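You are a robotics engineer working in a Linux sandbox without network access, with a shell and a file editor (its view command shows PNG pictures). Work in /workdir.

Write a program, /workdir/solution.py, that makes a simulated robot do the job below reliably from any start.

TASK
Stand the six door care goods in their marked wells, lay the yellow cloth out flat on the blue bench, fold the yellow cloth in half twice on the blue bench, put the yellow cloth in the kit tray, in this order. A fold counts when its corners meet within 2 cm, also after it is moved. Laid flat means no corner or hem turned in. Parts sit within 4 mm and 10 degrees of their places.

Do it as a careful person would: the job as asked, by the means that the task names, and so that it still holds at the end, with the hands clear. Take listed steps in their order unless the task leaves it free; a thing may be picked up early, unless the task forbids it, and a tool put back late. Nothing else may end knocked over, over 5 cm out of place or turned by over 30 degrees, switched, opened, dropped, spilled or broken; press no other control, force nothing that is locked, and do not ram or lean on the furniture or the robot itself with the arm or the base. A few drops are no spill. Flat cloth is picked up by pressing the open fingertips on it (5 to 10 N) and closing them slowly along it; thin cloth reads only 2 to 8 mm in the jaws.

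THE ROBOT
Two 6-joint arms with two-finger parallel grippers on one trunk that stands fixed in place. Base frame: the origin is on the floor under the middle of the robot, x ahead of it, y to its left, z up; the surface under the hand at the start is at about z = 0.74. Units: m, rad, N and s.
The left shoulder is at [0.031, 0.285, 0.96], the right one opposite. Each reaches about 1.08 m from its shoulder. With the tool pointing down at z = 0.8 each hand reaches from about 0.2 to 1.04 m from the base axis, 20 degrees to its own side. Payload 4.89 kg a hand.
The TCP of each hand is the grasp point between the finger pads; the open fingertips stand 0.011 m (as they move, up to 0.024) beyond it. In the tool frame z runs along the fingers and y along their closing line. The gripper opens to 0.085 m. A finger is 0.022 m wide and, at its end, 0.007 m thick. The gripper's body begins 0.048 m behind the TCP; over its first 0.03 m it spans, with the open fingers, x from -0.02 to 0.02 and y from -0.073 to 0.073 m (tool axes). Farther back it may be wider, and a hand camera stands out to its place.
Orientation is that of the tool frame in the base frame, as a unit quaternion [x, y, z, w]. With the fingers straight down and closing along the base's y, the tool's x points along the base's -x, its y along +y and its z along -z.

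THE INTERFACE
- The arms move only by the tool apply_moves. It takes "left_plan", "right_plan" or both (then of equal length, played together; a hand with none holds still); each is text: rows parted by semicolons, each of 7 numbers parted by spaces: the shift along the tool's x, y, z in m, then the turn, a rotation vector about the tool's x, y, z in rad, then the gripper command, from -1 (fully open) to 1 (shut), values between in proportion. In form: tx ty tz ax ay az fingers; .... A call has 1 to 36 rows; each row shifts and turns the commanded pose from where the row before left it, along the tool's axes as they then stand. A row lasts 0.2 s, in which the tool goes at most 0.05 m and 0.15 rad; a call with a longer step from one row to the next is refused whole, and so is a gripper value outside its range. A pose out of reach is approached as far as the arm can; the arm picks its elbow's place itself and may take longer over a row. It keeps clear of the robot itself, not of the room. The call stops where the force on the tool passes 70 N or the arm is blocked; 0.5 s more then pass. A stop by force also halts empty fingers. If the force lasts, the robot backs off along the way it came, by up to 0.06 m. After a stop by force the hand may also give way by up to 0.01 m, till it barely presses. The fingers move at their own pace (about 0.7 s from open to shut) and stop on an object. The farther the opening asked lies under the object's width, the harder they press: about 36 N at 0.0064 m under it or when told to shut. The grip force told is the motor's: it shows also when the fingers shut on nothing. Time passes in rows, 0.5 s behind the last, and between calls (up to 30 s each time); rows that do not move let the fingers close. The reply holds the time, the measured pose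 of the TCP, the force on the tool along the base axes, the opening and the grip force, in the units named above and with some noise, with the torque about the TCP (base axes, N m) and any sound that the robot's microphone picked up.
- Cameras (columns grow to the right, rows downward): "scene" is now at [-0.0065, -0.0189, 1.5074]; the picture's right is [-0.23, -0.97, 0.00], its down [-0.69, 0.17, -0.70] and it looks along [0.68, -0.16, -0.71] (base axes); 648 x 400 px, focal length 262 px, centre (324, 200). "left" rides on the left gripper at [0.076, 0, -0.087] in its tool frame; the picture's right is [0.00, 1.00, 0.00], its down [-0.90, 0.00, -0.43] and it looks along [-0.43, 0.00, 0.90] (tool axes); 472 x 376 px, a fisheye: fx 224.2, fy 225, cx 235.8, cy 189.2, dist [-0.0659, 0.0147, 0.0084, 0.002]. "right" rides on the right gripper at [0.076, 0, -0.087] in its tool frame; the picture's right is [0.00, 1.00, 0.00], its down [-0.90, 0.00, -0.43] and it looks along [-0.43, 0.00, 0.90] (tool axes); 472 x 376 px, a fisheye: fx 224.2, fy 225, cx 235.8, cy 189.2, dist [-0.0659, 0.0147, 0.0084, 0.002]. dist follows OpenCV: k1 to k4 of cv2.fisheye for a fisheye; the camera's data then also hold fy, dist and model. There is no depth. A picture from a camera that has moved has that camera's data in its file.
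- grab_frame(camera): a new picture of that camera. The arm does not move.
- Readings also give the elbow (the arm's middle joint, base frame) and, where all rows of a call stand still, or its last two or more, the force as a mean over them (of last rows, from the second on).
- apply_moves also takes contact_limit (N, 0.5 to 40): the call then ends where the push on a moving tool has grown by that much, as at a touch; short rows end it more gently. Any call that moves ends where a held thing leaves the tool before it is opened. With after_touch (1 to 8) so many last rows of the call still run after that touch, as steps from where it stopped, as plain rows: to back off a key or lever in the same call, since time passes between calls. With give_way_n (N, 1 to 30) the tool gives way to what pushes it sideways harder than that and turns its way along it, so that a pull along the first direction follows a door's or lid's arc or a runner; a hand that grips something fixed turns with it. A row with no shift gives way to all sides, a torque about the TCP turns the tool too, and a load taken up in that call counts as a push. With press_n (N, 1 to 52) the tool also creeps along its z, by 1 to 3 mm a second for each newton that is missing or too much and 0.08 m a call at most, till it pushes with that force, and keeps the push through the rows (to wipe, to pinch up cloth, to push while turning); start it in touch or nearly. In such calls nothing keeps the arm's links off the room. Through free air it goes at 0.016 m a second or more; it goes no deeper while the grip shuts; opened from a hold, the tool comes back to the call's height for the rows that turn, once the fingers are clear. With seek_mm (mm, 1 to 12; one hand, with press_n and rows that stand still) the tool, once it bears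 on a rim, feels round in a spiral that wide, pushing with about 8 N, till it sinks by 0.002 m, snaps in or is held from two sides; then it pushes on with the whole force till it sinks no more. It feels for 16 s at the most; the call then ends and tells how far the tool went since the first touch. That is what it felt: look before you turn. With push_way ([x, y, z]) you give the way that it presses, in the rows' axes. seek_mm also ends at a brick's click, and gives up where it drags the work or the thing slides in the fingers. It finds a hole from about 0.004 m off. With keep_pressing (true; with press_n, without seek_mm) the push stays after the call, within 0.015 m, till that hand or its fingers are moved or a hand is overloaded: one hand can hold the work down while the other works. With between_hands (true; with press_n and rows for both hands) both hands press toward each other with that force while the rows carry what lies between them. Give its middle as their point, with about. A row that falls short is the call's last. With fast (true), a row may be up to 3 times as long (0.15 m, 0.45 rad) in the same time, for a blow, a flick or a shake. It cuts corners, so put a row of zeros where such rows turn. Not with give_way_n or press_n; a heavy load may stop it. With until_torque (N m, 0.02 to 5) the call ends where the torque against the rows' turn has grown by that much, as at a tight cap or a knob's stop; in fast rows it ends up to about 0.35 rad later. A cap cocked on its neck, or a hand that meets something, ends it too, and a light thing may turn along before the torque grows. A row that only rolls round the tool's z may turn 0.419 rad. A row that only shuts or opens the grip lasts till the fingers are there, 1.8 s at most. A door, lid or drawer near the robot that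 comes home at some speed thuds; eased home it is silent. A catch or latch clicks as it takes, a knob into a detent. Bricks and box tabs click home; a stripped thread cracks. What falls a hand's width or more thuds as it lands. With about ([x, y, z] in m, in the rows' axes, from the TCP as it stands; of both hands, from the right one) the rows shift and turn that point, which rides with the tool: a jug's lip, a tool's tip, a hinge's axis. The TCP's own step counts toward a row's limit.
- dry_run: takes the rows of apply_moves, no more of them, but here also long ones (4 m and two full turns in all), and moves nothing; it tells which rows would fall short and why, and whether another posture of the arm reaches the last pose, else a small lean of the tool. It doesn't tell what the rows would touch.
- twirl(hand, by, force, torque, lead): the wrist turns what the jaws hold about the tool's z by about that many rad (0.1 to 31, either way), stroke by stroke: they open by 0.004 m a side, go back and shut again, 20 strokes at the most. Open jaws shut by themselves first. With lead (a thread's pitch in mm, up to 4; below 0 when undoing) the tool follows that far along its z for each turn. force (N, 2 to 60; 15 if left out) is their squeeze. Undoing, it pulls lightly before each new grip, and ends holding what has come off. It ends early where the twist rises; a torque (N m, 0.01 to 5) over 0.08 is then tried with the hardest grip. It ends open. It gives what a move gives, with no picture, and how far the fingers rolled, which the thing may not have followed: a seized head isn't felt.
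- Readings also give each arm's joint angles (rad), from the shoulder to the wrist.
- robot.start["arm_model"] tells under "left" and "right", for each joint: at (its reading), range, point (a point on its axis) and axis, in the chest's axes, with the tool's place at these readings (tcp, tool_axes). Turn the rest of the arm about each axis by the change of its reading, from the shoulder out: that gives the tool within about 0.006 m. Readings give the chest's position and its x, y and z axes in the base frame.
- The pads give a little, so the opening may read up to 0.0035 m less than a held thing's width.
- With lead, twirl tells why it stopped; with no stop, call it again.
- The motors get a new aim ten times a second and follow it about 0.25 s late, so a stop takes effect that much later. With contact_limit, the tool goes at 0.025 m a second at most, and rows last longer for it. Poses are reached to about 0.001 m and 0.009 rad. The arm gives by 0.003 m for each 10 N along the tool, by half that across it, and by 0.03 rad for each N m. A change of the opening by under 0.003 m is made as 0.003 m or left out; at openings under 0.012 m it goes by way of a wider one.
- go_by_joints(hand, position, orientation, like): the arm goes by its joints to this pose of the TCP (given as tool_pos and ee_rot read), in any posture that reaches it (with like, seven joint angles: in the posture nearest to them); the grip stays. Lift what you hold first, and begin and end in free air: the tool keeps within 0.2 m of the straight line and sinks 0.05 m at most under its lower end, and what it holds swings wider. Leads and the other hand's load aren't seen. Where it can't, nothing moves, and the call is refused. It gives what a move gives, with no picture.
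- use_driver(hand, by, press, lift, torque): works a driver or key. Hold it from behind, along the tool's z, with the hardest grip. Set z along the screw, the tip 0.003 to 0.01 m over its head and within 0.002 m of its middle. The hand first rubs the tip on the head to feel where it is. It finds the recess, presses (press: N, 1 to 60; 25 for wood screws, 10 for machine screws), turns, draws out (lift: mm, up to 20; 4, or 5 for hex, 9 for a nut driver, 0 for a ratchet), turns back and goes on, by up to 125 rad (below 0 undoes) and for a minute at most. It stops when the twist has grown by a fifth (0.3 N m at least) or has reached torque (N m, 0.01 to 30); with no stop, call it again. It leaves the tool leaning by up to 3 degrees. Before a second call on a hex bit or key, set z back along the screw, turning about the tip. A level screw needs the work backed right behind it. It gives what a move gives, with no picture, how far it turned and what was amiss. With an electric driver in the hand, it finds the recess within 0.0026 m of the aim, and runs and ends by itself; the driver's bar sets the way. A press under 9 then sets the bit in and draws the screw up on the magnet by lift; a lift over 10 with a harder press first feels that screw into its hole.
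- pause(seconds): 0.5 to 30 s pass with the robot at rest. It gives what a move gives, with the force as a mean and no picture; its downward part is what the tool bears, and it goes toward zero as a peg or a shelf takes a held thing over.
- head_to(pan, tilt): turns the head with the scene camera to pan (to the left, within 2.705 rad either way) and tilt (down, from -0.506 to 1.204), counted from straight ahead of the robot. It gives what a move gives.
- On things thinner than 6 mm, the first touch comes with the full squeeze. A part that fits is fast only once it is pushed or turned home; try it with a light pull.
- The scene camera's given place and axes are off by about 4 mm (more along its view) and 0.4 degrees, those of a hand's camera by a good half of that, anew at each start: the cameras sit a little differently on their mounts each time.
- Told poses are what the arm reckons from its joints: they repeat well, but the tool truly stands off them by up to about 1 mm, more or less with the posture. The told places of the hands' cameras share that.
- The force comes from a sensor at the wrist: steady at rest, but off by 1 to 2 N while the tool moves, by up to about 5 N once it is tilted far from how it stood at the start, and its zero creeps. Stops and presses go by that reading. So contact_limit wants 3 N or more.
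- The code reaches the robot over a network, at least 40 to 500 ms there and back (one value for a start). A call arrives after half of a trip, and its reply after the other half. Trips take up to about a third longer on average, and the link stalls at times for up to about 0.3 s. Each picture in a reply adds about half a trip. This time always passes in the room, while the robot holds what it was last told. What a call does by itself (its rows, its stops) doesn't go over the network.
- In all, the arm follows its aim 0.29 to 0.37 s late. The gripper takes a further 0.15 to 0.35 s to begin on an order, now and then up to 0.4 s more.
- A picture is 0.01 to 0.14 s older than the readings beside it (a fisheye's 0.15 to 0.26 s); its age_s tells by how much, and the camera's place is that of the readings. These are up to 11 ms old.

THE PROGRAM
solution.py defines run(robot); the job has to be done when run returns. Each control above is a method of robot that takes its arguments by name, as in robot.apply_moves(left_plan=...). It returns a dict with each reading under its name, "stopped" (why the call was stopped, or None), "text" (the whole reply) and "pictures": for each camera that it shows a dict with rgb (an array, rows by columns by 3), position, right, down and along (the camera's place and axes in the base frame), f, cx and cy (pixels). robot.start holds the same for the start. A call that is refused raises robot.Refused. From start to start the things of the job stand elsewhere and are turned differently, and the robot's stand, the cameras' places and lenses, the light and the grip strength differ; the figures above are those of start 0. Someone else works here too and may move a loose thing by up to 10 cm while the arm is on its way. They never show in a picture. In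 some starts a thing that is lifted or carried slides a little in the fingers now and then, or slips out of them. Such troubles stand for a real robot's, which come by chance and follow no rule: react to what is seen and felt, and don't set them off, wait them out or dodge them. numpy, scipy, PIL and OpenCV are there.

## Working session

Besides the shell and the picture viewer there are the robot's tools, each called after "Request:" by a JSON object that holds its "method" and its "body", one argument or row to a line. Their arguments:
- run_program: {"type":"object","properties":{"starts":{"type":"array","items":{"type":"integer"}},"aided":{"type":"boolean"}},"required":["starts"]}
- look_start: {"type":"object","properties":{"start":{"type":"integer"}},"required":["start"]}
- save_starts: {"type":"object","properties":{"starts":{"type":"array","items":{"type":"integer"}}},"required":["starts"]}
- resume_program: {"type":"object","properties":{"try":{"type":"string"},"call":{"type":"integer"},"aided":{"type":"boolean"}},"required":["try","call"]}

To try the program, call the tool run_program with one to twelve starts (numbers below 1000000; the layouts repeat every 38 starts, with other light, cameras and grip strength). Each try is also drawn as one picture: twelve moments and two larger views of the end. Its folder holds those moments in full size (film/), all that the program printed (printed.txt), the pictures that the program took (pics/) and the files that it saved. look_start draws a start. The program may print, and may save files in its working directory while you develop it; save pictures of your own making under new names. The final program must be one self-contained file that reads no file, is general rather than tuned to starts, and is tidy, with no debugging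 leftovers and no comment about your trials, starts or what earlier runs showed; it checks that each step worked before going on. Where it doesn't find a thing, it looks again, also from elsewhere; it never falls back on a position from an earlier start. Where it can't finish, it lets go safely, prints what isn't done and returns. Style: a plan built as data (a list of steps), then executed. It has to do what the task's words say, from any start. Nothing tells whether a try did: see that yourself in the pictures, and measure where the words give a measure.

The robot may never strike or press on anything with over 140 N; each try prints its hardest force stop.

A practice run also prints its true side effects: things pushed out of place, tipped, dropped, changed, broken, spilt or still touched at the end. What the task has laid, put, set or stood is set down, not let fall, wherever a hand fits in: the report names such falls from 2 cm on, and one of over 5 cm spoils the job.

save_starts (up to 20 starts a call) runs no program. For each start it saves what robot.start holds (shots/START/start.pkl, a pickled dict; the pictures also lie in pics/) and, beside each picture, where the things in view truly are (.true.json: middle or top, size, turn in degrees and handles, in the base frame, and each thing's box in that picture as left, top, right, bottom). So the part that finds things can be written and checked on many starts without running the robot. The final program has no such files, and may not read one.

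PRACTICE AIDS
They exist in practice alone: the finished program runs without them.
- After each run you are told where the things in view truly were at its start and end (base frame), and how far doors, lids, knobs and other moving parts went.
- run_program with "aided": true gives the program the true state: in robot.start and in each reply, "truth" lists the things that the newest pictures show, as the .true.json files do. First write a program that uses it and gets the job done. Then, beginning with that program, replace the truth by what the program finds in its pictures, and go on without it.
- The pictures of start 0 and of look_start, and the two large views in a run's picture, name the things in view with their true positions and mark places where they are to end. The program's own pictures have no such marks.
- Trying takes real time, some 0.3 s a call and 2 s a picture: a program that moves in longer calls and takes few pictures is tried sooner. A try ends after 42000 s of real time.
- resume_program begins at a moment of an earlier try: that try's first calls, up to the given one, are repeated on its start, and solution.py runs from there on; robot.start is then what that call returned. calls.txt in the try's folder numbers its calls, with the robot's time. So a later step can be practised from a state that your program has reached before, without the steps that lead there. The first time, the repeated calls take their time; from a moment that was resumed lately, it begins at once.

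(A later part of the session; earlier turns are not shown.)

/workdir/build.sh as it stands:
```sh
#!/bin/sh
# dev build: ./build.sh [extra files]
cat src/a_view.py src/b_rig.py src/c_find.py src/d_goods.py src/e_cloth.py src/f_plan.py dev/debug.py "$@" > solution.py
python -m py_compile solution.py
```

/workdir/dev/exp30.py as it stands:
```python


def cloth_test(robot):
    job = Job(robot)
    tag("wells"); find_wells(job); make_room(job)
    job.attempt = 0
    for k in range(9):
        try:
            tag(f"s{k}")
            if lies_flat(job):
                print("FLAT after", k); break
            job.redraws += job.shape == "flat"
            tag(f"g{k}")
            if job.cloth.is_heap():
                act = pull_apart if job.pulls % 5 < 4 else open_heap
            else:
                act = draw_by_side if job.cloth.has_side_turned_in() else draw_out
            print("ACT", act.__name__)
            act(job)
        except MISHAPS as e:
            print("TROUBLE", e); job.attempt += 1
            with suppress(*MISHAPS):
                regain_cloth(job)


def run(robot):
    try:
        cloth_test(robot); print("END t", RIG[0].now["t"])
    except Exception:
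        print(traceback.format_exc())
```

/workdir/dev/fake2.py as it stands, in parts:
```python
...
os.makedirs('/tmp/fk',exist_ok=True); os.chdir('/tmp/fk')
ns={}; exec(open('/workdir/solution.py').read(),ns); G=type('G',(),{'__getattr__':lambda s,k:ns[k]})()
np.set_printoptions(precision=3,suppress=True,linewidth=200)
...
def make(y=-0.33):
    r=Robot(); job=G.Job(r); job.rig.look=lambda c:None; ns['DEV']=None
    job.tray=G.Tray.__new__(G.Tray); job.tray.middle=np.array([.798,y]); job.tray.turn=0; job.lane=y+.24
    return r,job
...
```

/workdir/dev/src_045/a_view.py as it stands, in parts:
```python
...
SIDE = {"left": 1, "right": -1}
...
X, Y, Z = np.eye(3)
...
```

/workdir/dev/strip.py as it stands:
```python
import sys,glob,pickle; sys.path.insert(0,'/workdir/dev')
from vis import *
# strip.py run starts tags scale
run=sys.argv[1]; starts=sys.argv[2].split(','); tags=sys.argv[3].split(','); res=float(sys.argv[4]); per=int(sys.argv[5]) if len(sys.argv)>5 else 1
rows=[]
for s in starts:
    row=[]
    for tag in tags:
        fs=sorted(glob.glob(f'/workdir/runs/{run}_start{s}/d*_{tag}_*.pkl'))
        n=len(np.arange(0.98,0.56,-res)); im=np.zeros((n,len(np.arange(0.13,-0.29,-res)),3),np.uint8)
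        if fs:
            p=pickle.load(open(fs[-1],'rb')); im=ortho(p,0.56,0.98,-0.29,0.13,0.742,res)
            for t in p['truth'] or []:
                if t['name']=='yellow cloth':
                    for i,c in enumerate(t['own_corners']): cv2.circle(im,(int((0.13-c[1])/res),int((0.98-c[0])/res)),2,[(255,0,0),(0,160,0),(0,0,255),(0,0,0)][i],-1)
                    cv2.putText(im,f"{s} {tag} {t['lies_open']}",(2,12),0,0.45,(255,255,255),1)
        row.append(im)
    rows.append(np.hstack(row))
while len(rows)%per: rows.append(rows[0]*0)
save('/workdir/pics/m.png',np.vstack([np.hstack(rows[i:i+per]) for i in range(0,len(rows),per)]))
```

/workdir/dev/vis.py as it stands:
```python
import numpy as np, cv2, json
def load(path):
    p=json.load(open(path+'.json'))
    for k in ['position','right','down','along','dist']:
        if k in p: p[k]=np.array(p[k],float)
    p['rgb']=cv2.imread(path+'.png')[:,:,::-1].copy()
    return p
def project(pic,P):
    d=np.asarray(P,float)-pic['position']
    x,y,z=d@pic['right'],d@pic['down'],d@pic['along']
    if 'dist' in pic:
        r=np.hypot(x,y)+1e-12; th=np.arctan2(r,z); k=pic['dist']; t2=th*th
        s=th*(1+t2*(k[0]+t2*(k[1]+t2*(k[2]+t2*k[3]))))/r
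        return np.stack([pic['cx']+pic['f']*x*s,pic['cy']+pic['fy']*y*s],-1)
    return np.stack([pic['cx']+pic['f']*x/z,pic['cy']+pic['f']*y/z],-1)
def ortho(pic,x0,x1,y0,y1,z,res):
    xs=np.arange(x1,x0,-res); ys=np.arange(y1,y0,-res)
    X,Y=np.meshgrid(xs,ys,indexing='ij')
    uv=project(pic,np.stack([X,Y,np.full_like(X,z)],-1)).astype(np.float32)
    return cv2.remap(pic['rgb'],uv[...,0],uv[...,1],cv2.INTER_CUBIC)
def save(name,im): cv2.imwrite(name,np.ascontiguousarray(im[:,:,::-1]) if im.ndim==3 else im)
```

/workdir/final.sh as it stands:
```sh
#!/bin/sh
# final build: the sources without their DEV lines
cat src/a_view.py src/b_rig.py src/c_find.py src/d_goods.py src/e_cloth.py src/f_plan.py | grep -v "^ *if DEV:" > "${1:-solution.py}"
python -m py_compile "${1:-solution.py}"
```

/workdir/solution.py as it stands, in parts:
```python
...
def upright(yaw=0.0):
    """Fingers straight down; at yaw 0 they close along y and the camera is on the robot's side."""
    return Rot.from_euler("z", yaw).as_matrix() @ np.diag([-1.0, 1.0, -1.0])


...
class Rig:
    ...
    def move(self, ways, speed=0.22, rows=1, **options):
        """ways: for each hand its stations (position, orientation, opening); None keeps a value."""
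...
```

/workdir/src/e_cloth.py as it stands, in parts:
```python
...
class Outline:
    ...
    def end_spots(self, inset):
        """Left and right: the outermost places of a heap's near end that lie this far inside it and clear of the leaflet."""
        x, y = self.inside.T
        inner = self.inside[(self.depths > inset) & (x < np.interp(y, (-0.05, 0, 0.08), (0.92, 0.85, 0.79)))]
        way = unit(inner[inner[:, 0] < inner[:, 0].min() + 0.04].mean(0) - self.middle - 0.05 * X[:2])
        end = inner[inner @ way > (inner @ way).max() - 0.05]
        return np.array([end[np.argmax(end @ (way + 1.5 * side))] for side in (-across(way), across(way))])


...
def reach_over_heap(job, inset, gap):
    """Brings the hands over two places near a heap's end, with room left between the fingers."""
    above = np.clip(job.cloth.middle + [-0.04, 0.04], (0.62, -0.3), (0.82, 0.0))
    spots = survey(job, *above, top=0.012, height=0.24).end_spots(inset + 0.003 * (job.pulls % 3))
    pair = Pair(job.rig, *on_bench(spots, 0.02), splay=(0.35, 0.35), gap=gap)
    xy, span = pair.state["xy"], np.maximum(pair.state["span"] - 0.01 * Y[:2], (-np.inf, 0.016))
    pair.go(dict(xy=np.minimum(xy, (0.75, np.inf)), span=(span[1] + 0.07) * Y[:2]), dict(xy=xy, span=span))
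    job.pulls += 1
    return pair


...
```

View /workdir/pics/m.png

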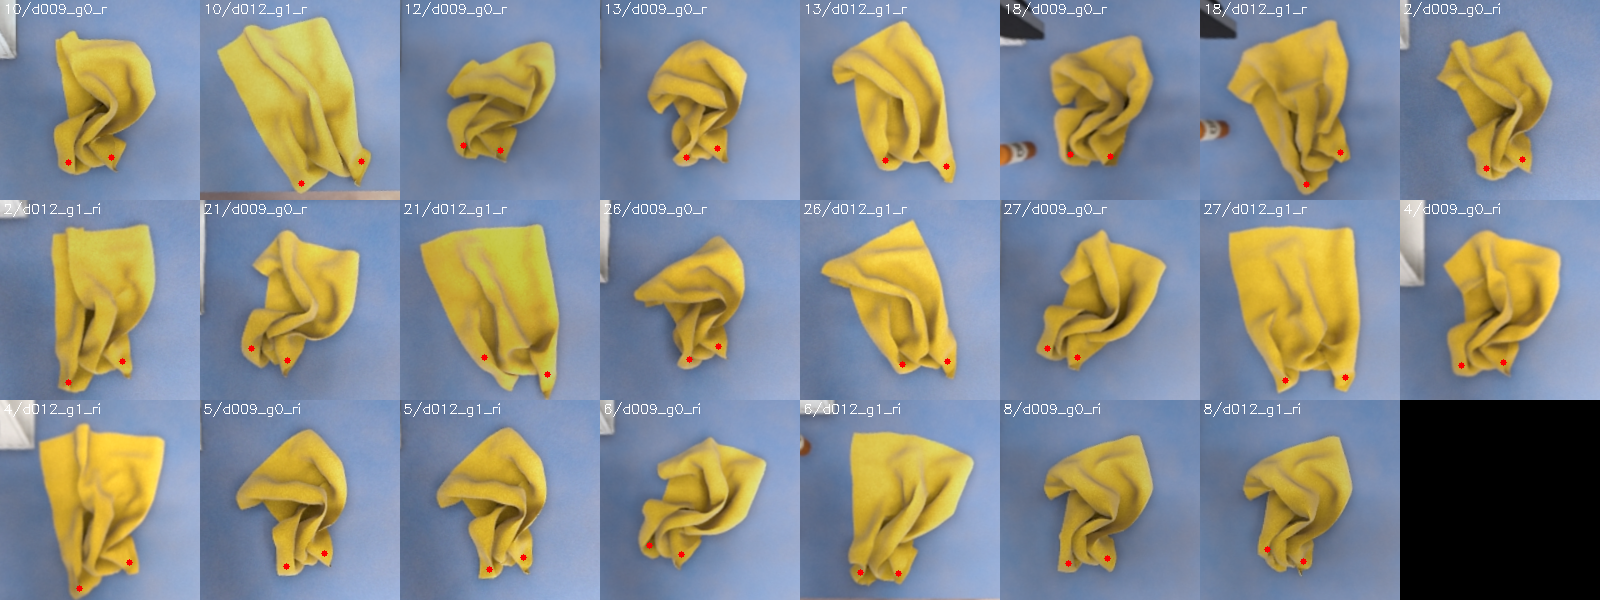

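```bash
cd /workdir; export OMP_NUM_THREADS=1; cat >> dev/fake2.py <<'E'
if 'heap' in sys.argv:
    r,job=make(-.43); ns['DEV']=None
    class C: pass
    c=C(); job.cloth=c
    def sv(job,x=.76,y=G.LANE,top=0,height=.29):
        job.rig.move({"left": [(np.array([0.60, G.LANE + 0.27, 0.96]), G.upright(-np.pi / 2), 0.05)],"right": [(np.array([x, y, G.BENCH + height]), G.upright(np.pi / 2), G.OPEN)]}); return c
    ns['survey']=sv
    for a,b in (((.72,-.03),(.72,-.07)),((.72,-.03),(.72,-.035)),((.70,-.03),(.74,-.07)),((.74,-.03),(.70,-.07)),((.62,-.03),(.65,-.09)),((.84,0.0),(.82,-.06)),((.85,0),(.85,-.05)),((.88,-.025),(.88,-.15)),((.92,-.05),(.92,-.1)),((.79,.1),(.76,.05)),((.73,.11),(.71,.05)),((.7,-.15),(.7,-.2)),((.8,-.15),(.8,-.2)),((.62,-.2),(.62,-.25)),((.62,.05),(.64,-.2))):
      for f in (G.pull_apart,G.open_heap):
        r.label=f'{f.__name__} {a} {b}'; c.middle=np.mean([a,b],0)+[.08,0]; c.end_spots=lambda *k:np.array([a,b]); f(job); sv(job)
E
./final.sh /tmp/sol_test.py; sed -i "s#open('/workdir/solution.py')#open(os.environ.get('SOL','/workdir/solution.py'))#" dev/fake2.py; SOL=/tmp/sol_test.py python dev/fake2.py heap 2>&1 | cut -c1-170 | head -70
```

```text
pull_apart (0.72, -0.03) (0.72, -0.07) ARMS 0.024 [0.72, -0.026, 0.893] [0.72, -0.074, 0.893]
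pull_apart (0.72, -0.03) (0.72, -0.07) ARMS 0.024 [0.72, -0.026, 0.793] [0.72, -0.074, 0.793]
pull_apart (0.72, -0.03) (0.72, -0.07) ARMS 0.024 [0.72, -0.026, 0.769] [0.72, -0.074, 0.769]
pull_apart (0.72, -0.03) (0.72, -0.07) ARMS 0.024 [0.72, -0.026, 0.769] [0.72, -0.074, 0.769]
pull_apart (0.72, -0.03) (0.72, -0.07) ARMS 0.039 [0.715, -0.021, 0.769] [0.715, -0.085, 0.769]
open_heap (0.72, -0.03) (0.72, -0.07) ARMS 0.022 [0.72, -0.027, 0.89] [0.72, -0.073, 0.89]
open_heap (0.72, -0.03) (0.72, -0.07) ARMS 0.036 [0.72, -0.02, 0.89] [0.72, -0.08, 0.89]
open_heap (0.72, -0.03) (0.72, -0.07) ARMS 0.036 [0.72, -0.02, 0.77] [0.72, -0.08, 0.77]
open_heap (0.72, -0.03) (0.72, -0.07) ARMS 0.036 [0.72, -0.02, 0.77] [0.72, -0.08, 0.77]
open_heap (0.72, -0.03) (0.72, -0.07) ARMS 0.036 [0.72, -0.02, 0.77] [0.72, -0.08, 0.77]
open_heap (0.72, -0.03) (0.72, -0.07) ARMS 0.034 [0.68, -0.061, 1.093] [0.68, -0.119, 1.093]
pull_apart (0.72, -0.03) (0.72, -0.035) ARMS 0.024 [0.72, -0.008, 0.893] [0.72, -0.057, 0.893]
pull_apart (0.72, -0.03) (0.72, -0.035) ARMS 0.024 [0.72, -0.008, 0.793] [0.72, -0.057, 0.793]
pull_apart (0.72, -0.03) (0.72, -0.035) ARMS 0.024 [0.72, -0.008, 0.769] [0.72, -0.057, 0.769]
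pull_apart (0.72, -0.03) (0.72, -0.035) ARMS 0.024 [0.72, -0.008, 0.769] [0.72, -0.057, 0.769]
pull_apart (0.72, -0.03) (0.72, -0.035) ARMS 0.037 [0.715, -0.006, 0.769] [0.715, -0.067, 0.769]
open_heap (0.72, -0.03) (0.72, -0.035) ARMS 0.022 [0.72, -0.009, 0.89] [0.72, -0.056, 0.89]
open_heap (0.72, -0.03) (0.72, -0.035) ARMS 0.036 [0.72, -0.002, 0.89] [0.72, -0.063, 0.89]
open_heap (0.72, -0.03) (0.72, -0.035) ARMS 0.036 [0.72, -0.002, 0.77] [0.72, -0.063, 0.77]
open_heap (0.72, -0.03) (0.72, -0.035) ARMS 0.036 [0.72, -0.002, 0.77] [0.72, -0.063, 0.77]
open_heap (0.72, -0.03) (0.72, -0.035) ARMS 0.036 [0.72, -0.002, 0.77] [0.72, -0.063, 0.77]
open_heap (0.72, -0.03) (0.72, -0.035) ARMS 0.034 [0.68, -0.061, 1.093] [0.68, -0.119, 1.093]
pull_apart (0.7, -0.03) (0.74, -0.07) ARMS 0.04 [0.697, -0.026, 0.893] [0.743, -0.074, 0.893]
pull_apart (0.7, -0.03) (0.74, -0.07) ARMS 0.04 [0.697, -0.026, 0.793] [0.743, -0.074, 0.793]
pull_apart (0.7, -0.03) (0.74, -0.07) ARMS 0.04 [0.697, -0.026, 0.769] [0.743, -0.074, 0.769]
pull_apart (0.7, -0.03) (0.74, -0.07) ARMS 0.04 [0.697, -0.026, 0.769] [0.743, -0.074, 0.769]
open_heap (0.7, -0.03) (0.74, -0.07) ARMS 0.038 [0.697, -0.027, 0.89] [0.743, -0.073, 0.89]
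pull_apart (0.74, -0.03) (0.7, -0.07) ARMS 0.04 [0.743, -0.026, 0.893] [0.697, -0.074, 0.893]
pull_apart (0.74, -0.03) (0.7, -0.07) ARMS 0.04 [0.743, -0.026, 0.793] [0.697, -0.074, 0.793]
pull_apart (0.74, -0.03) (0.7, -0.07) ARMS 0.04 [0.743, -0.026, 0.769] [0.697, -0.074, 0.769]
pull_apart (0.74, -0.03) (0.7, -0.07) ARMS 0.04 [0.743, -0.026, 0.769] [0.697, -0.074, 0.769]
open_heap (0.74, -0.03) (0.7, -0.07) ARMS 0.038 [0.743, -0.027, 0.89] [0.697, -0.073, 0.89]
pull_apart (0.62, -0.03) (0.65, -0.09) ARMS 0.041 [0.617, -0.032, 0.893] [0.653, -0.088, 0.893]
pull_apart (0.62, -0.03) (0.65, -0.09) ARMS 0.041 [0.617, -0.032, 0.793] [0.653, -0.088, 0.793]
pull_apart (0.62, -0.03) (0.65, -0.09) ARMS 0.041 [0.617, -0.032, 0.769] [0.653, -0.088, 0.769]
pull_apart (0.62, -0.03) (0.65, -0.09) ARMS 0.041 [0.617, -0.032, 0.769] [0.653, -0.088, 0.769]
open_heap (0.62, -0.03) (0.65, -0.09) ARMS 0.039 [0.617, -0.033, 0.89] [0.653, -0.087, 0.89]
pull_apart (0.84, 0.0) (0.82, -0.06) ARMS 0.037 [0.843, -0.002, 0.893] [0.817, -0.058, 0.893]
pull_apart (0.84, 0.0) (0.82, -0.06) ARMS 0.037 [0.843, -0.002, 0.793] [0.817, -0.058, 0.793]
pull_apart (0.84, 0.0) (0.82, -0.06) ARMS 0.037 [0.843, -0.002, 0.769] [0.817, -0.058, 0.769]
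pull_apart (0.84, 0.0) (0.82, -0.06) ARMS 0.037 [0.843, -0.002, 0.769] [0.817, -0.058, 0.769]
open_heap (0.84, 0.0) (0.82, -0.06) ARMS 0.034 [0.843, -0.003, 0.89] [0.817, -0.057, 0.89]
open_heap (0.84, 0.0) (0.82, -0.06) ARMS 0.045 [0.703, -0.047, 1.057] [0.7, -0.116, 1.057]
pull_apart (0.85, 0) (0.85, -0.05) ARMS 0.024 [0.85, -0.001, 0.893] [0.85, -0.049, 0.893]
pull_apart (0.85, 0) (0.85, -0.05) ARMS 0.024 [0.85, -0.001, 0.793] [0.85, -0.049, 0.793]
pull_apart (0.85, 0) (0.85, -0.05) ARMS 0.024 [0.85, -0.001, 0.769] [0.85, -0.049, 0.769]
pull_apart (0.85, 0) (0.85, -0.05) ARMS 0.024 [0.85, -0.001, 0.769] [0.85, -0.049, 0.769]
pull_apart (0.85, 0) (0.85, -0.05) ARMS 0.036 [0.844, 0.001, 0.769] [0.844, -0.059, 0.769]
open_heap (0.85, 0) (0.85, -0.05) ARMS 0.022 [0.85, -0.002, 0.89] [0.85, -0.048, 0.89]
open_heap (0.85, 0) (0.85, -0.05) ARMS 0.036 [0.85, 0.005, 0.89] [0.85, -0.055, 0.89]
open_heap (0.85, 0) (0.85, -0.05) ARMS 0.036 [0.85, 0.005, 0.77] [0.85, -0.055, 0.77]
open_heap (0.85, 0) (0.85, -0.05) ARMS 0.036 [0.85, 0.005, 0.77] [0.85, -0.055, 0.77]
open_heap (0.85, 0) (0.85, -0.05) ARMS 0.036 [0.85, 0.005, 0.77] [0.85, -0.055, 0.77]
open_heap (0.85, 0) (0.85, -0.05) ARMS 0.034 [0.68, -0.061, 1.093] [0.68, -0.119, 1.093]
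pull_apart (0.92, -0.05) (0.92, -0.1) REACHleft -0.031 [0.92, -0.051, 0.893]
pull_apart (0.92, -0.05) (0.92, -0.1) REACHleft -0.031 [0.92, -0.051, 0.893]
pull_apart (0.92, -0.05) (0.92, -0.1) JOINTleft -0.277 3 [0.92, -0.051, 0.793]
pull_apart (0.92, -0.05) (0.92, -0.1) ARMS 0.031 [0.92, -0.051, 0.793] [0.92, -0.099, 0.793]
pull_apart (0.92, -0.05) (0.92, -0.1) REACHleft -0.019 [0.92, -0.051, 0.781]
pull_apart (0.92, -0.05) (0.92, -0.1) REACHleft -0.018 [0.92, -0.051, 0.769]
pull_apart (0.92, -0.05) (0.92, -0.1) REACHleft -0.008 [0.912, -0.044, 0.769]
pull_apart (0.92, -0.05) (0.92, -0.1) JOINTleft -1.08 3 [0.82, 0.033, 0.769]
pull_apart (0.92, -0.05) (0.92, -0.1) JOINTleft -1.074 3 [0.82, 0.033, 0.791]
pull_apart (0.92, -0.05) (0.92, -0.1) JOINTleft -1.756 3 [0.6, 0.18, 0.96]
open_heap (0.92, -0.05) (0.92, -0.1) JOINTleft -1.756 3 [0.6, 0.18, 0.96]
open_heap (0.92, -0.05) (0.92, -0.1) JOINTleft -1.689 3 [0.625, 0.153, 0.948]
open_heap (0.92, -0.05) (0.92, -0.1) REACHleft -0.031 [0.92, -0.052, 0.89]
open_heap (0.92, -0.05) (0.92, -0.1) REACHleft -0.028 [0.92, -0.045, 0.89]
open_heap (0.92, -0.05) (0.92, -0.1) JOINTleft -0.28 3 [0.92, -0.045, 0.89]
open_heap (0.92, -0.05) (0.92, -0.1) REACHleft -0.022 [0.92, -0.045, 0.85]
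```

```bash
cd /workdir; export OMP_NUM_THREADS=1; python - <<'E'
p='/workdir/src/e_cloth.py'; s=open(p).read()
s=s.replace("np.interp(y, (-0.05, 0, 0.08), (0.92, 0.85, 0.79))","np.interp(y, (0, 0.08), (0.86, 0.79))")
s=s.replace("- 0.01 * Y[:2], (-np.inf, 0.016))","- 0.01 * Y[:2], (-np.inf, 0.021))")
open(p,'w').write(s)
p='/workdir/dev/fake2.py'; s=open(p).read()
s=s.replace("((.88,-.025),(.88,-.15)),((.92,-.05),(.92,-.1)),","((.86,-.025),(.86,-.15)),((.86,-.08),(.86,-.12)),")
open(p,'w').write(s)
E
./final.sh /tmp/sol_test.py; SOL=/tmp/sol_test.py python dev/fake2.py heap 2>&1 | grep -vE "ARMS 0.0(3[3-9]|4)" | cut -c1-150 | head -30; ./build.sh dev/exp30.py
```

```text
open_heap (0.72, -0.03) (0.72, -0.07) ARMS 0.032 [0.72, -0.022, 0.89] [0.72, -0.078, 0.89]
open_heap (0.72, -0.03) (0.72, -0.035) ARMS 0.032 [0.72, -0.004, 0.89] [0.72, -0.061, 0.89]
open_heap (0.85, 0) (0.85, -0.05) ARMS 0.032 [0.85, 0.003, 0.89] [0.85, -0.053, 0.89]
open_heap (0.86, -0.08) (0.86, -0.12) ARMS 0.032 [0.86, -0.072, 0.89] [0.86, -0.128, 0.89]
open_heap (0.7, -0.15) (0.7, -0.2) ARMS 0.032 [0.7, -0.147, 0.89] [0.7, -0.203, 0.89]
open_heap (0.8, -0.15) (0.8, -0.2) ARMS 0.032 [0.8, -0.147, 0.89] [0.8, -0.203, 0.89]
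open_heap (0.62, -0.2) (0.62, -0.25) ARMS 0.032 [0.62, -0.197, 0.89] [0.62, -0.253, 0.89]
```

Request:
{"method": "run_program", "body": {
  "starts": [2,4,5,6,8,10,13,21,23,26,28,29],
  "aided": true
}}

```text
start 2: the program ran to its end; ended at 183 s after 100 calls; force stops 0; side effects: none; picture: runs/047_start2/film.png
truly, at the start (base frame, m): white wax stick middle [0.797, 0.242, 0.767], turned -97.0 degrees; beige wax stick middle [0.739, 0.277, 0.767], turned 25.0 degrees; red wax stick middle [0.671, 0.471, 0.767], turned -143.0 degrees; brown wax stick middle [0.745, 0.168, 0.767], turned -6.0 degrees; door oil bottle middle [0.844, 0.196, 0.78], turned -95.0 degrees; green wax tin middle [0.771, 0.427, 0.757], turned 77.0 degrees; yellow cloth middle [0.795, -0.069, 0.755], its own corners [[0.709, -0.049, 0.741], [0.695, -0.117, 0.749], [0.876, -0.064, 0.741], [0.849, 0.038, 0.748]], 32% lying open; blue bench top [0.84, -0.08, 0.74], turned -90.0 degrees; kit tray top [0.762, -0.33, 0.746], turned -90.0 degrees; kit tray middle [0.795, -0.33, 0.755], turned -90.0 degrees
truly, at the end (base frame, m): white wax stick middle [0.797, 0.242, 0.767], turned -97.0 degrees; beige wax stick middle [0.739, 0.277, 0.767], turned 25.0 degrees; brown wax stick middle [0.745, 0.168, 0.767], turned -6.0 degrees; door oil bottle middle [0.844, 0.196, 0.78], turned -95.0 degrees; green wax tin middle [0.771, 0.427, 0.757], turned 77.0 degrees; yellow cloth middle [0.748, -0.087, 0.741], its own corners [[0.603, 0.059, 0.741], [0.603, -0.233, 0.741], [0.897, -0.236, 0.741], [0.897, 0.057, 0.741]], 100% lying open; blue bench top [0.84, -0.08, 0.74], turned -90.0 degrees; kit tray top [0.761, -0.43, 0.746], turned -90.0 degrees; kit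 tray middle [0.794, -0.43, 0.755], turned -90.0 degrees

start 4: the program ran to its end; ended at 205 s after 100 calls; force stops 0; side effects: none; picture: runs/047_start4/film.png
truly, at the start (base frame, m): white wax stick middle [0.82, 0.347, 0.767], turned -83.0 degrees; beige wax stick middle [0.751, 0.383, 0.767], turned -8.0 degrees; red wax stick middle [0.736, 0.305, 0.767], turned -149.0 degrees; brown wax stick middle [0.804, 0.265, 0.767], turned -114.0 degrees; door oil bottle middle [0.752, 0.456, 0.78], turned 20.0 degrees; green wax tin middle [0.677, 0.27, 0.757], turned 14.0 degrees; yellow cloth middle [0.811, -0.033, 0.755], its own corners [[0.724, 0.029, 0.741], [0.707, -0.053, 0.749], [0.887, -0.078, 0.741], [0.89, 0.059, 0.741]], 36% lying open; blue bench top [0.84, -0.08, 0.74], turned -90.0 degrees; kit tray top [0.762, -0.33, 0.746], turned -90.0 degrees; care kit leaflet middle [0.954, 0.301, 0.873], turned -91.0 degrees; kit tray middle [0.795, -0.33, 0.755], turned -90.0 degrees
truly, at the end (base frame, m): white wax stick middle [0.82, 0.347, 0.767], turned -83.0 degrees; beige wax stick middle [0.751, 0.383, 0.767], turned -8.0 degrees; red wax stick middle [0.736, 0.305, 0.767], turned -149.0 degrees; brown wax stick middle [0.804, 0.265, 0.767], turned -114.0 degrees; green wax tin middle [0.677, 0.27, 0.757], turned 14.0 degrees; yellow cloth middle [0.746, -0.086, 0.741], its own corners [[0.601, 0.061, 0.741], [0.599, -0.232, 0.741], [0.895, -0.235, 0.741], [0.894, 0.059, 0.741]], 100% lying open; blue bench top [0.84, -0.08, 0.74], turned -90.0 degrees; kit tray top [0.762, -0.43, 0.746], turned -90.0 degrees; kit tray middle [0.795, -0.43, 0.755], turned -90.0 degrees; care kit leaflet middle [0.954, 0.301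, 0.873], turned -91.0 degrees

start 5: the program ran to its end; ended at 290 s after 166 calls; force stops 0; side effects: none; picture: runs/047_start5/film.png
truly, at the start (base frame, m): white wax stick middle [0.793, 0.209, 0.767], turned -104.0 degrees; beige wax stick middle [0.789, 0.348, 0.767], turned -106.0 degrees; red wax stick middle [0.678, 0.265, 0.767], turned 48.0 degrees; brown wax stick middle [0.823, 0.45, 0.767], turned -98.0 degrees; door oil bottle middle [0.838, 0.254, 0.78], turned 2.0 degrees; green wax tin middle [0.717, 0.356, 0.757], turned -126.0 degrees; yellow cloth middle [0.799, -0.073, 0.757], its own corners [[0.697, -0.037, 0.741], [0.706, -0.121, 0.749], [0.876, -0.061, 0.741], [0.825, 0.031, 0.741]], 30% lying open; blue bench top [0.84, -0.08, 0.74], turned -90.0 degrees; kit tray top [0.762, -0.33, 0.746], turned -90.0 degrees; kit tray middle [0.795, -0.33, 0.755], turned -90.0 degrees
truly, at the end (base frame, m): white wax stick middle [0.793, 0.209, 0.767], turned -104.0 degrees; beige wax stick middle [0.789, 0.348, 0.767], turned -106.0 degrees; red wax stick middle [0.678, 0.265, 0.767], turned 48.0 degrees; brown wax stick middle [0.823, 0.45, 0.767], turned -98.0 degrees; door oil bottle middle [0.838, 0.254, 0.78], turned 2.0 degrees; green wax tin middle [0.717, 0.356, 0.757], turned -126.0 degrees; yellow cloth middle [0.755, -0.096, 0.741], its own corners [[0.599, 0.045, 0.741], [0.614, -0.248, 0.741], [0.911, -0.238, 0.741], [0.895, 0.057, 0.741]], 100% lying open; blue bench top [0.84, -0.08, 0.74], turned -90.0 degrees; kit tray top [0.761, -0.43, 0.746], turned -90.0 degrees; kit tray middle [0.794, -0.43, 0.755], turned -90.0 degrees

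start 6: the program ran to its end; ended at 194 s after 98 calls; force stops 0; side effects: none; picture: runs/047_start6/film.png
truly, at the start (base frame, m): white wax stick middle [0.641, 0.253, 0.767], turned -125.0 degrees; beige wax stick middle [0.845, 0.302, 0.767], turned 173.0 degrees; red wax stick middle [0.698, 0.157, 0.767], turned -52.0 degrees; brown wax stick middle [0.732, 0.301, 0.767], turned 48.0 degrees; door oil bottle middle [0.84, 0.136, 0.78], turned -47.0 degrees; green wax tin middle [0.806, 0.383, 0.757], turned -6.0 degrees; yellow cloth middle [0.776, -0.054, 0.757], its own corners [[0.72, 0.011, 0.741], [0.675, -0.03, 0.755], [0.845, -0.099, 0.741], [0.847, 0.01, 0.741]], 30% lying open; blue bench top [0.84, -0.08, 0.74], turned -90.0 degrees; kit tray top [0.762, -0.33, 0.746], turned -90.0 degrees; kit tray middle [0.795, -0.33, 0.755], turned -90.0 degrees; care kit leaflet middle [0.987, 0.295, 0.873], turned -89.0 degrees
truly, at the end (base frame, m): white wax stick middle [0.641, 0.253, 0.767], turned -125.0 degrees; beige wax stick middle [0.845, 0.302, 0.767], turned 173.0 degrees; red wax stick middle [0.698, 0.157, 0.767], turned -52.0 degrees; brown wax stick middle [0.732, 0.301, 0.767], turned 48.0 degrees; door oil bottle middle [0.84, 0.136, 0.78], turned -47.0 degrees; green wax tin middle [0.806, 0.383, 0.757], turned -6.0 degrees; yellow cloth middle [0.744, -0.089, 0.741], its own corners [[0.596, 0.055, 0.741], [0.6, -0.232, 0.754], [0.894, -0.238, 0.741], [0.891, 0.056, 0.741]], 98% lying open; blue bench top [0.84, -0.08, 0.74], turned -90.0 degrees; kit tray top [0.762, -0.429, 0.746], turned -90.0 degrees; kit tray middle [0.795, -0.429, 0.755], turned -90.0 degrees

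start 8: the program ran to its end; ended at 376 s after 191 calls; force stops 1, the hardest at 73 N; side effects: none; picture: runs/047_start8/film.png
truly, at the start (base frame, m): white wax stick middle [0.834, 0.462, 0.767], turned 29.0 degrees; beige wax stick middle [0.702, 0.337, 0.767], turned -79.0 degrees; red wax stick middle [0.672, 0.289, 0.767], turned 105.0 degrees; brown wax stick middle [0.823, 0.19, 0.767], turned 12.0 degrees; door oil bottle middle [0.8, 0.385, 0.78], turned -54.0 degrees; green wax tin middle [0.725, 0.161, 0.757], turned -67.0 degrees; yellow cloth middle [0.853, -0.085, 0.758], its own corners [[0.762, -0.021, 0.748], [0.752, -0.105, 0.745], [0.945, -0.111, 0.741], [0.87, -0.01, 0.745]], 30% lying open; blue bench top [0.84, -0.08, 0.74], turned -90.0 degrees; kit tray top [0.762, -0.33, 0.746], turned -90.0 degrees; care kit leaflet middle [0.985, 0.295, 0.873], turned -92.0 degrees; kit tray middle [0.795, -0.33, 0.755], turned -90.0 degrees
truly, at the end (base frame, m): white wax stick middle [0.834, 0.462, 0.767], turned 29.0 degrees; beige wax stick middle [0.702, 0.337, 0.767], turned -79.0 degrees; red wax stick middle [0.672, 0.289, 0.767], turned 105.0 degrees; brown wax stick middle [0.823, 0.19, 0.767], turned 12.0 degrees; door oil bottle middle [0.8, 0.385, 0.78], turned -54.0 degrees; green wax tin middle [0.725, 0.161, 0.757], turned -67.0 degrees; yellow cloth middle [0.743, -0.089, 0.741], its own corners [[0.596, 0.059, 0.741], [0.6, -0.236, 0.741], [0.892, -0.234, 0.742], [0.892, 0.059, 0.741]], 99% lying open; blue bench top [0.84, -0.08, 0.74], turned -90.0 degrees; kit tray top [0.761, -0.43, 0.746], turned -90.0 degrees; kit tray middle [0.794, -0.43, 0.755], turned -90.0 degrees

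start 10: the program ran to its end; ended at 162 s after 100 calls; force stops 0; side effects: none; picture: runs/047_start10/film.png
truly, at the start (base frame, m): white wax stick middle [0.806, 0.315, 0.767], turned 145.0 degrees; beige wax stick middle [0.769, 0.24, 0.767], turned -91.0 degrees; red wax stick middle [0.794, 0.16, 0.767], turned -28.0 degrees; brown wax stick middle [0.762, 0.352, 0.767], turned 165.0 degrees; door oil bottle middle [0.703, 0.177, 0.78], turned -31.0 degrees; green wax tin middle [0.731, 0.41, 0.757], turned 13.0 degrees; yellow cloth middle [0.808, -0.048, 0.755], its own corners [[0.723, 0.003, 0.741], [0.705, -0.078, 0.751], [0.885, -0.07, 0.741], [0.923, 0.024, 0.741]], 31% lying open; blue bench top [0.84, -0.08, 0.74], turned -90.0 degrees; kit tray top [0.762, -0.33, 0.746], turned -90.0 degrees; kit tray middle [0.795, -0.33, 0.755], turned -90.0 degrees; care kit leaflet middle [0.987, 0.3, 0.873], turned -90.0 degrees
truly, at the end (base frame, m): white wax stick middle [0.806, 0.315, 0.767], turned 145.0 degrees; beige wax stick middle [0.769, 0.24, 0.767], turned -91.0 degrees; red wax stick middle [0.794, 0.16, 0.767], turned -28.0 degrees; brown wax stick middle [0.762, 0.352, 0.767], turned 165.0 degrees; door oil bottle middle [0.703, 0.177, 0.78], turned -31.0 degrees; green wax tin middle [0.731, 0.41, 0.757], turned 13.0 degrees; yellow cloth middle [0.744, -0.089, 0.741], its own corners [[0.598, 0.055, 0.741], [0.598, -0.237, 0.741], [0.895, -0.237, 0.741], [0.891, 0.058, 0.741]], 99% lying open; blue bench top [0.84, -0.08, 0.74], turned -90.0 degrees; kit tray top [0.761, -0.429, 0.746], turned -90.0 degrees; kit tray middle [0.794, -0.429, 0.755], turned -90.0 degrees

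start 13: the program ran to its end; ended at 168 s after 100 calls; force stops 0; side effects: none; picture: runs/047_start13/film.png
truly, at the start (base frame, m): white wax stick middle [0.761, 0.402, 0.767], turned 139.0 degrees; beige wax stick middle [0.81, 0.428, 0.767], turned 87.0 degrees; red wax stick middle [0.682, 0.432, 0.767], turned 37.0 degrees; brown wax stick middle [0.777, 0.187, 0.767], turned -73.0 degrees; door oil bottle middle [0.68, 0.171, 0.78], turned -125.0 degrees; green wax tin middle [0.81, 0.283, 0.757], turned -81.0 degrees; yellow cloth middle [0.832, -0.074, 0.758], its own corners [[0.752, -0.033, 0.741], [0.743, -0.12, 0.75], [0.918, -0.076, 0.741], [0.824, -0.001, 0.741]], 26% lying open; blue bench top [0.84, -0.08, 0.74], turned -90.0 degrees; kit tray top [0.762, -0.33, 0.746], turned -90.0 degrees; kit tray middle [0.795, -0.33, 0.755], turned -90.0 degrees
truly, at the end (base frame, m): white wax stick middle [0.761, 0.402, 0.767], turned 139.0 degrees; beige wax stick middle [0.81, 0.428, 0.767], turned 87.0 degrees; brown wax stick middle [0.777, 0.187, 0.767], turned -73.0 degrees; door oil bottle middle [0.68, 0.171, 0.78], turned -125.0 degrees; green wax tin middle [0.81, 0.283, 0.757], turned -81.0 degrees; yellow cloth middle [0.751, -0.087, 0.741], its own corners [[0.606, 0.06, 0.741], [0.604, -0.234, 0.741], [0.901, -0.236, 0.741], [0.899, 0.058, 0.741]], 100% lying open; blue bench top [0.84, -0.08, 0.74], turned -90.0 degrees; kit tray top [0.761, -0.43, 0.746], turned -90.0 degrees; kit tray middle [0.794, -0.43, 0.755], turned -90.0 degrees

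start 21: the program ran to its end; ended at 210 s after 126 calls; force stops 0; side effects: none; picture: runs/047_start21/film.png
truly, at the start (base frame, m): white wax stick middle [0.797, 0.252, 0.767], turned -62.0 degrees; beige wax stick middle [0.763, 0.301, 0.767], turned 130.0 degrees; red wax stick middle [0.709, 0.142, 0.767], turned 124.0 degrees; brown wax stick middle [0.818, 0.4, 0.767], turned -175.0 degrees; door oil bottle middle [0.663, 0.226, 0.78], turned 128.0 degrees; green wax tin middle [0.833, 0.324, 0.757], turned 124.0 degrees; yellow cloth middle [0.898, -0.076, 0.756], its own corners [[0.82, 0.005, 0.741], [0.789, -0.06, 0.75], [0.973, -0.118, 0.741], [0.972, -0.004, 0.747]], 32% lying open; blue bench top [0.84, -0.08, 0.74], turned -90.0 degrees; kit tray top [0.762, -0.33, 0.746], turned -90.0 degrees; kit tray middle [0.795, -0.33, 0.755], turned -90.0 degrees
truly, at the end (base frame, m): white wax stick middle [0.797, 0.252, 0.767], turned -62.0 degrees; beige wax stick middle [0.763, 0.301, 0.767], turned 130.0 degrees; red wax stick middle [0.709, 0.142, 0.767], turned 124.0 degrees; brown wax stick middle [0.818, 0.4, 0.767], turned -175.0 degrees; door oil bottle middle [0.663, 0.226, 0.78], turned 128.0 degrees; green wax tin middle [0.833, 0.324, 0.757], turned 124.0 degrees; yellow cloth middle [0.756, -0.081, 0.741], its own corners [[0.616, 0.075, 0.741], [0.599, -0.216, 0.741], [0.896, -0.239, 0.741], [0.91, 0.055, 0.742]], 100% lying open; blue bench top [0.84, -0.08, 0.74], turned -90.0 degrees; kit tray top [0.762, -0.43, 0.746], turned -90.0 degrees; kit tray middle [0.795, -0.43, 0.755], turned -90.0 degrees; care kit leaflet middle [0.991, 0.288, 0.873], turned -91.0 degrees

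start 23: the program ran to its end; ended at 185 s after 100 calls; force stops 0; side effects: none; picture: runs/047_start23/film.png
truly, at the start (base frame, m): white wax stick middle [0.839, 0.301, 0.767], turned -57.0 degrees; beige wax stick middle [0.692, 0.3, 0.767], turned 96.0 degrees; red wax stick middle [0.688, 0.52, 0.767], turned -93.0 degrees; brown wax stick middle [0.76, 0.567, 0.767], turned -137.0 degrees; door oil bottle middle [0.833, 0.231, 0.78], turned -74.0 degrees; green wax tin middle [0.687, 0.401, 0.757], turned 127.0 degrees; yellow cloth middle [0.798, 0.031, 0.756], its own corners [[0.751, 0.09, 0.741], [0.694, 0.043, 0.753], [0.879, -0.04, 0.741], [0.837, 0.101, 0.748]], 30% lying open; blue bench top [0.84, 0.02, 0.74], turned -90.0 degrees; kit tray top [0.762, -0.23, 0.746], turned -90.0 degrees; care kit leaflet middle [0.972, 0.386, 0.873], turned -90.0 degrees; kit tray middle [0.795, -0.23, 0.755], turned -90.0 degrees
truly, at the end (base frame, m): white wax stick middle [0.839, 0.301, 0.767], turned -57.0 degrees; beige wax stick middle [0.692, 0.3, 0.767], turned 96.0 degrees; door oil bottle middle [0.833, 0.231, 0.78], turned -74.0 degrees; green wax tin middle [0.687, 0.401, 0.757], turned 127.0 degrees; yellow cloth middle [0.75, -0.087, 0.741], its own corners [[0.606, 0.057, 0.741], [0.603, -0.233, 0.746], [0.899, -0.236, 0.741], [0.899, 0.057, 0.741]], 100% lying open; blue bench top [0.84, 0.02, 0.74], turned -90.0 degrees; kit tray top [0.762, -0.43, 0.746], turned -90.0 degrees; kit tray middle [0.795, -0.43, 0.755], turned -90.0 degrees

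start 26: the program ran to its end; ended at 238 s after 129 calls; force stops 0; side effects: none; picture: runs/047_start26/film.png
truly, at the start (base frame, m): white wax stick middle [0.715, 0.133, 0.767], turned -125.0 degrees; beige wax stick middle [0.646, 0.179, 0.767], turned -145.0 degrees; red wax stick middle [0.713, 0.319, 0.767], turned 104.0 degrees; brown wax stick middle [0.687, 0.452, 0.767], turned -77.0 degrees; door oil bottle middle [0.806, 0.299, 0.78], turned -128.0 degrees; green wax tin middle [0.655, 0.384, 0.757], turned -114.0 degrees; yellow cloth middle [0.83, -0.054, 0.758], its own corners [[0.74, -0.022, 0.741], [0.745, -0.104, 0.75], [0.924, -0.054, 0.741], [0.831, 0.033, 0.742]], 25% lying open; blue bench top [0.84, -0.08, 0.74], turned -90.0 degrees; kit tray top [0.762, -0.33, 0.746], turned -90.0 degrees; kit tray middle [0.795, -0.33, 0.755], turned -90.0 degrees
truly, at the end (base frame, m): white wax stick middle [0.715, 0.133, 0.767], turned -125.0 degrees; beige wax stick middle [0.646, 0.179, 0.767], turned -145.0 degrees; red wax stick middle [0.713, 0.319, 0.767], turned 104.0 degrees; door oil bottle middle [0.806, 0.299, 0.78], turned -128.0 degrees; green wax tin middle [0.655, 0.384, 0.757], turned -114.0 degrees; yellow cloth middle [0.744, -0.092, 0.741], its own corners [[0.892, 0.054, 0.749], [0.893, -0.239, 0.741], [0.596, -0.242, 0.741], [0.599, 0.055, 0.741]], 99% lying open; blue bench top [0.84, -0.08, 0.74], turned -90.0 degrees; kit tray top [0.762, -0.428, 0.746], turned -90.0 degrees; kit tray middle [0.795, -0.428, 0.755], turned -90.0 degrees

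start 28: the program ran to its end; ended at 180 s after 100 calls; force stops 0; side effects: none; picture: runs/047_start28/film.png
truly, at the start (base frame, m): white wax stick middle [0.728, 0.287, 0.767], turned 119.0 degrees; beige wax stick middle [0.697, 0.203, 0.767], turned 116.0 degrees; red wax stick middle [0.778, 0.223, 0.767], turned 100.0 degrees; brown wax stick middle [0.838, 0.471, 0.767], turned 140.0 degrees; door oil bottle middle [0.779, 0.358, 0.78], turned 82.0 degrees; green wax tin middle [0.768, 0.161, 0.757], turned -65.0 degrees; yellow cloth middle [0.886, -0.021, 0.756], its own corners [[0.802, 0.039, 0.741], [0.791, -0.041, 0.749], [0.985, -0.041, 0.741], [0.892, 0.061, 0.741]], 27% lying open; blue bench top [0.84, -0.03, 0.74], turned -90.0 degrees; kit tray top [0.762, -0.28, 0.746], turned -90.0 degrees; kit tray middle [0.795, -0.28, 0.755], turned -90.0 degrees; care kit leaflet middle [0.979, 0.349, 0.873], turned -91.0 degrees
truly, at the end (base frame, m): white wax stick middle [0.728, 0.287, 0.767], turned 119.0 degrees; beige wax stick middle [0.697, 0.203, 0.767], turned 116.0 degrees; red wax stick middle [0.778, 0.223, 0.767], turned 100.0 degrees; door oil bottle middle [0.779, 0.358, 0.78], turned 82.0 degrees; green wax tin middle [0.768, 0.161, 0.757], turned -65.0 degrees; yellow cloth middle [0.752, -0.081, 0.741], its own corners [[0.607, 0.071, 0.741], [0.6, -0.223, 0.741], [0.897, -0.235, 0.741], [0.903, 0.059, 0.741]], 100% lying open; blue bench top [0.84, -0.03, 0.74], turned -90.0 degrees; kit tray top [0.761, -0.429, 0.746], turned -90.0 degrees; kit tray middle [0.794, -0.429, 0.755], turned -90.0 degrees

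start 29: the program ran to its end; ended at 302 s after 194 calls; force stops 0; side effects: none; picture: runs/047_start29/film.png
truly, at the start (base frame, m): white wax stick middle [0.841, 0.135, 0.767], turned 16.0 degrees; beige wax stick middle [0.706, 0.336, 0.767], turned 126.0 degrees; red wax stick middle [0.631, 0.176, 0.767], turned 38.0 degrees; brown wax stick middle [0.823, 0.179, 0.767], turned 74.0 degrees; door oil bottle middle [0.757, 0.336, 0.78], turned 58.0 degrees; green wax tin middle [0.739, 0.447, 0.757], turned 16.0 degrees; yellow cloth middle [0.908, -0.026, 0.756], its own corners [[0.823, 0.031, 0.741], [0.81, -0.055, 0.758], [1.006, -0.06, 0.741], [0.957, 0.07, 0.741]], 29% lying open; blue bench top [0.84, -0.08, 0.74], turned -90.0 degrees; kit tray top [0.762, -0.33, 0.746], turned -90.0 degrees; care kit leaflet middle [0.983, 0.298, 0.873], turned -93.0 degrees; kit tray middle [0.795, -0.33, 0.755], turned -90.0 degrees
truly, at the end (base frame, m): white wax stick middle [0.841, 0.135, 0.767], turned 16.0 degrees; beige wax stick middle [0.706, 0.336, 0.767], turned 126.0 degrees; red wax stick middle [0.631, 0.176, 0.767], turned 38.0 degrees; brown wax stick middle [0.823, 0.179, 0.767], turned 74.0 degrees; door oil bottle middle [0.757, 0.336, 0.78], turned 58.0 degrees; green wax tin middle [0.739, 0.447, 0.757], turned 16.0 degrees; yellow cloth middle [0.749, -0.087, 0.741], its own corners [[0.595, -0.226, 0.741], [0.891, -0.238, 0.742], [0.904, 0.056, 0.744], [0.608, 0.065, 0.741]], 100% lying open; blue bench top [0.84, -0.08, 0.74], turned -90.0 degrees; kit tray top [0.762, -0.429, 0.746], turned -90.0 degrees; kit tray middle [0.795, -0.429, 0.755], turned -90.0 degrees
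```

```bash
cd /workdir; export OMP_NUM_THREADS=1; cat > dev/acts.sh <<'E'
#!/bin/sh
for d in $(ls -d /workdir/runs/$1_start* | sort -t t -k3 -n); do echo "${d##*start}: $(grep -E '^(ACT|TROUBLE|FLAT|a corner|Not|Trace)' $d/log.txt | sed 's/ACT //;s/pull_apart/P/;s/draw_out/D/;s/open_heap/PINCH/;s/draw_by_side/SIDE/;s/a corner of the cloth is not flat yet/corner/' | cut -c1-70 | tr '\n' '|')"; done
E
chmod +x dev/acts.sh; dev/acts.sh 047; python dev/strip.py 047 2,4,5,6,8,10,13,21,23,26,28,29 s1,s2,s3,s4 0.0019 2; grep -A12 'ACT pull_apart' runs/047_start[24]/log.txt | grep -E "press_n" | cut -c1-230
```

```text
2: P|D|D|FLAT after 3|
4: P|D|D|FLAT after 3|
5: P|D|TROUBLE a hand has missed the cloth or a layer of it|D|TROUBLE a hand has missed the cloth or a layer of it|D|D|FLAT after 5|
6: P|D|D|FLAT after 3|
8: P|D|TROUBLE stopped in row 7 (right hand): the held thing left the tool; t|P|TROUBLE stopped in row 13 (right hand): the force on the tool passed i|P|D|D|corner|D|FLAT after 7|
10: P|D|D|FLAT after 3|
13: P|D|D|FLAT after 3|
21: P|D|TROUBLE a hand has missed the cloth or a layer of it|D|D|FLAT after 4|
23: P|D|D|FLAT after 3|
26: P|D|D|corner|D|FLAT after 4|
28: P|D|D|FLAT after 3|
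29: P|D|D|TROUBLE stopped in row 10 (left hand): the held thing left the tool; t|P|P|P|D|D|FLAT after 8|
runs/047_start2/log.txt-  t=68.1 l [ 0.7016 -0.0434  0.7682] e0.5 w=0.0000 g=17.1 F=[-0.7, 0.1, 3.8] r [ 0.7202 -0.1014  0.7686] e0.6 w=0.0000 g=13.3 F=[-1.3, 0.2, 4.0] {'press_n': 4, 'push_way': [0.343, 0.001, 0.939]}  (16s)
runs/047_start2/log.txt-  t=72.8 l [0.6479 0.0322 0.7675] e0.9 w=0.0000 g=16.8 F=[0.6, -1.4, 3.5] r [ 0.6524 -0.213   0.7678] e0.9 w=0.0000 g=13.8 F=[-0.7, 1.2, 2.7] {'press_n': 4, 'push_way': [0.343, 0.001, 0.939]}  (22s)
runs/047_start4/log.txt-  t=74.9 l [0.7257 0.0233 0.7673] e1.9 w=0.0000 g=32.2 F=[0.3, 0.7, 4.0] r [ 0.7342 -0.0401  0.7682] e0.7 w=0.0000 g=22.6 F=[0.2, -0.8, 3.2] {'press_n': 4, 'push_way': [0.342, -0.001, 0.94]}  (15s)
runs/047_start4/log.txt-  t=81.5 l [0.6497 0.0329 0.7671] e0.4 w=0.0000 g=31.7 F=[1.2, 0.0, 2.8] r [ 0.6508 -0.2124  0.7679] e0.9 w=0.0000 g=22.7 F=[0.4, 0.3, 3.6] {'press_n': 4, 'push_way': [0.342, -0.001, 0.94]}  (25s)
```

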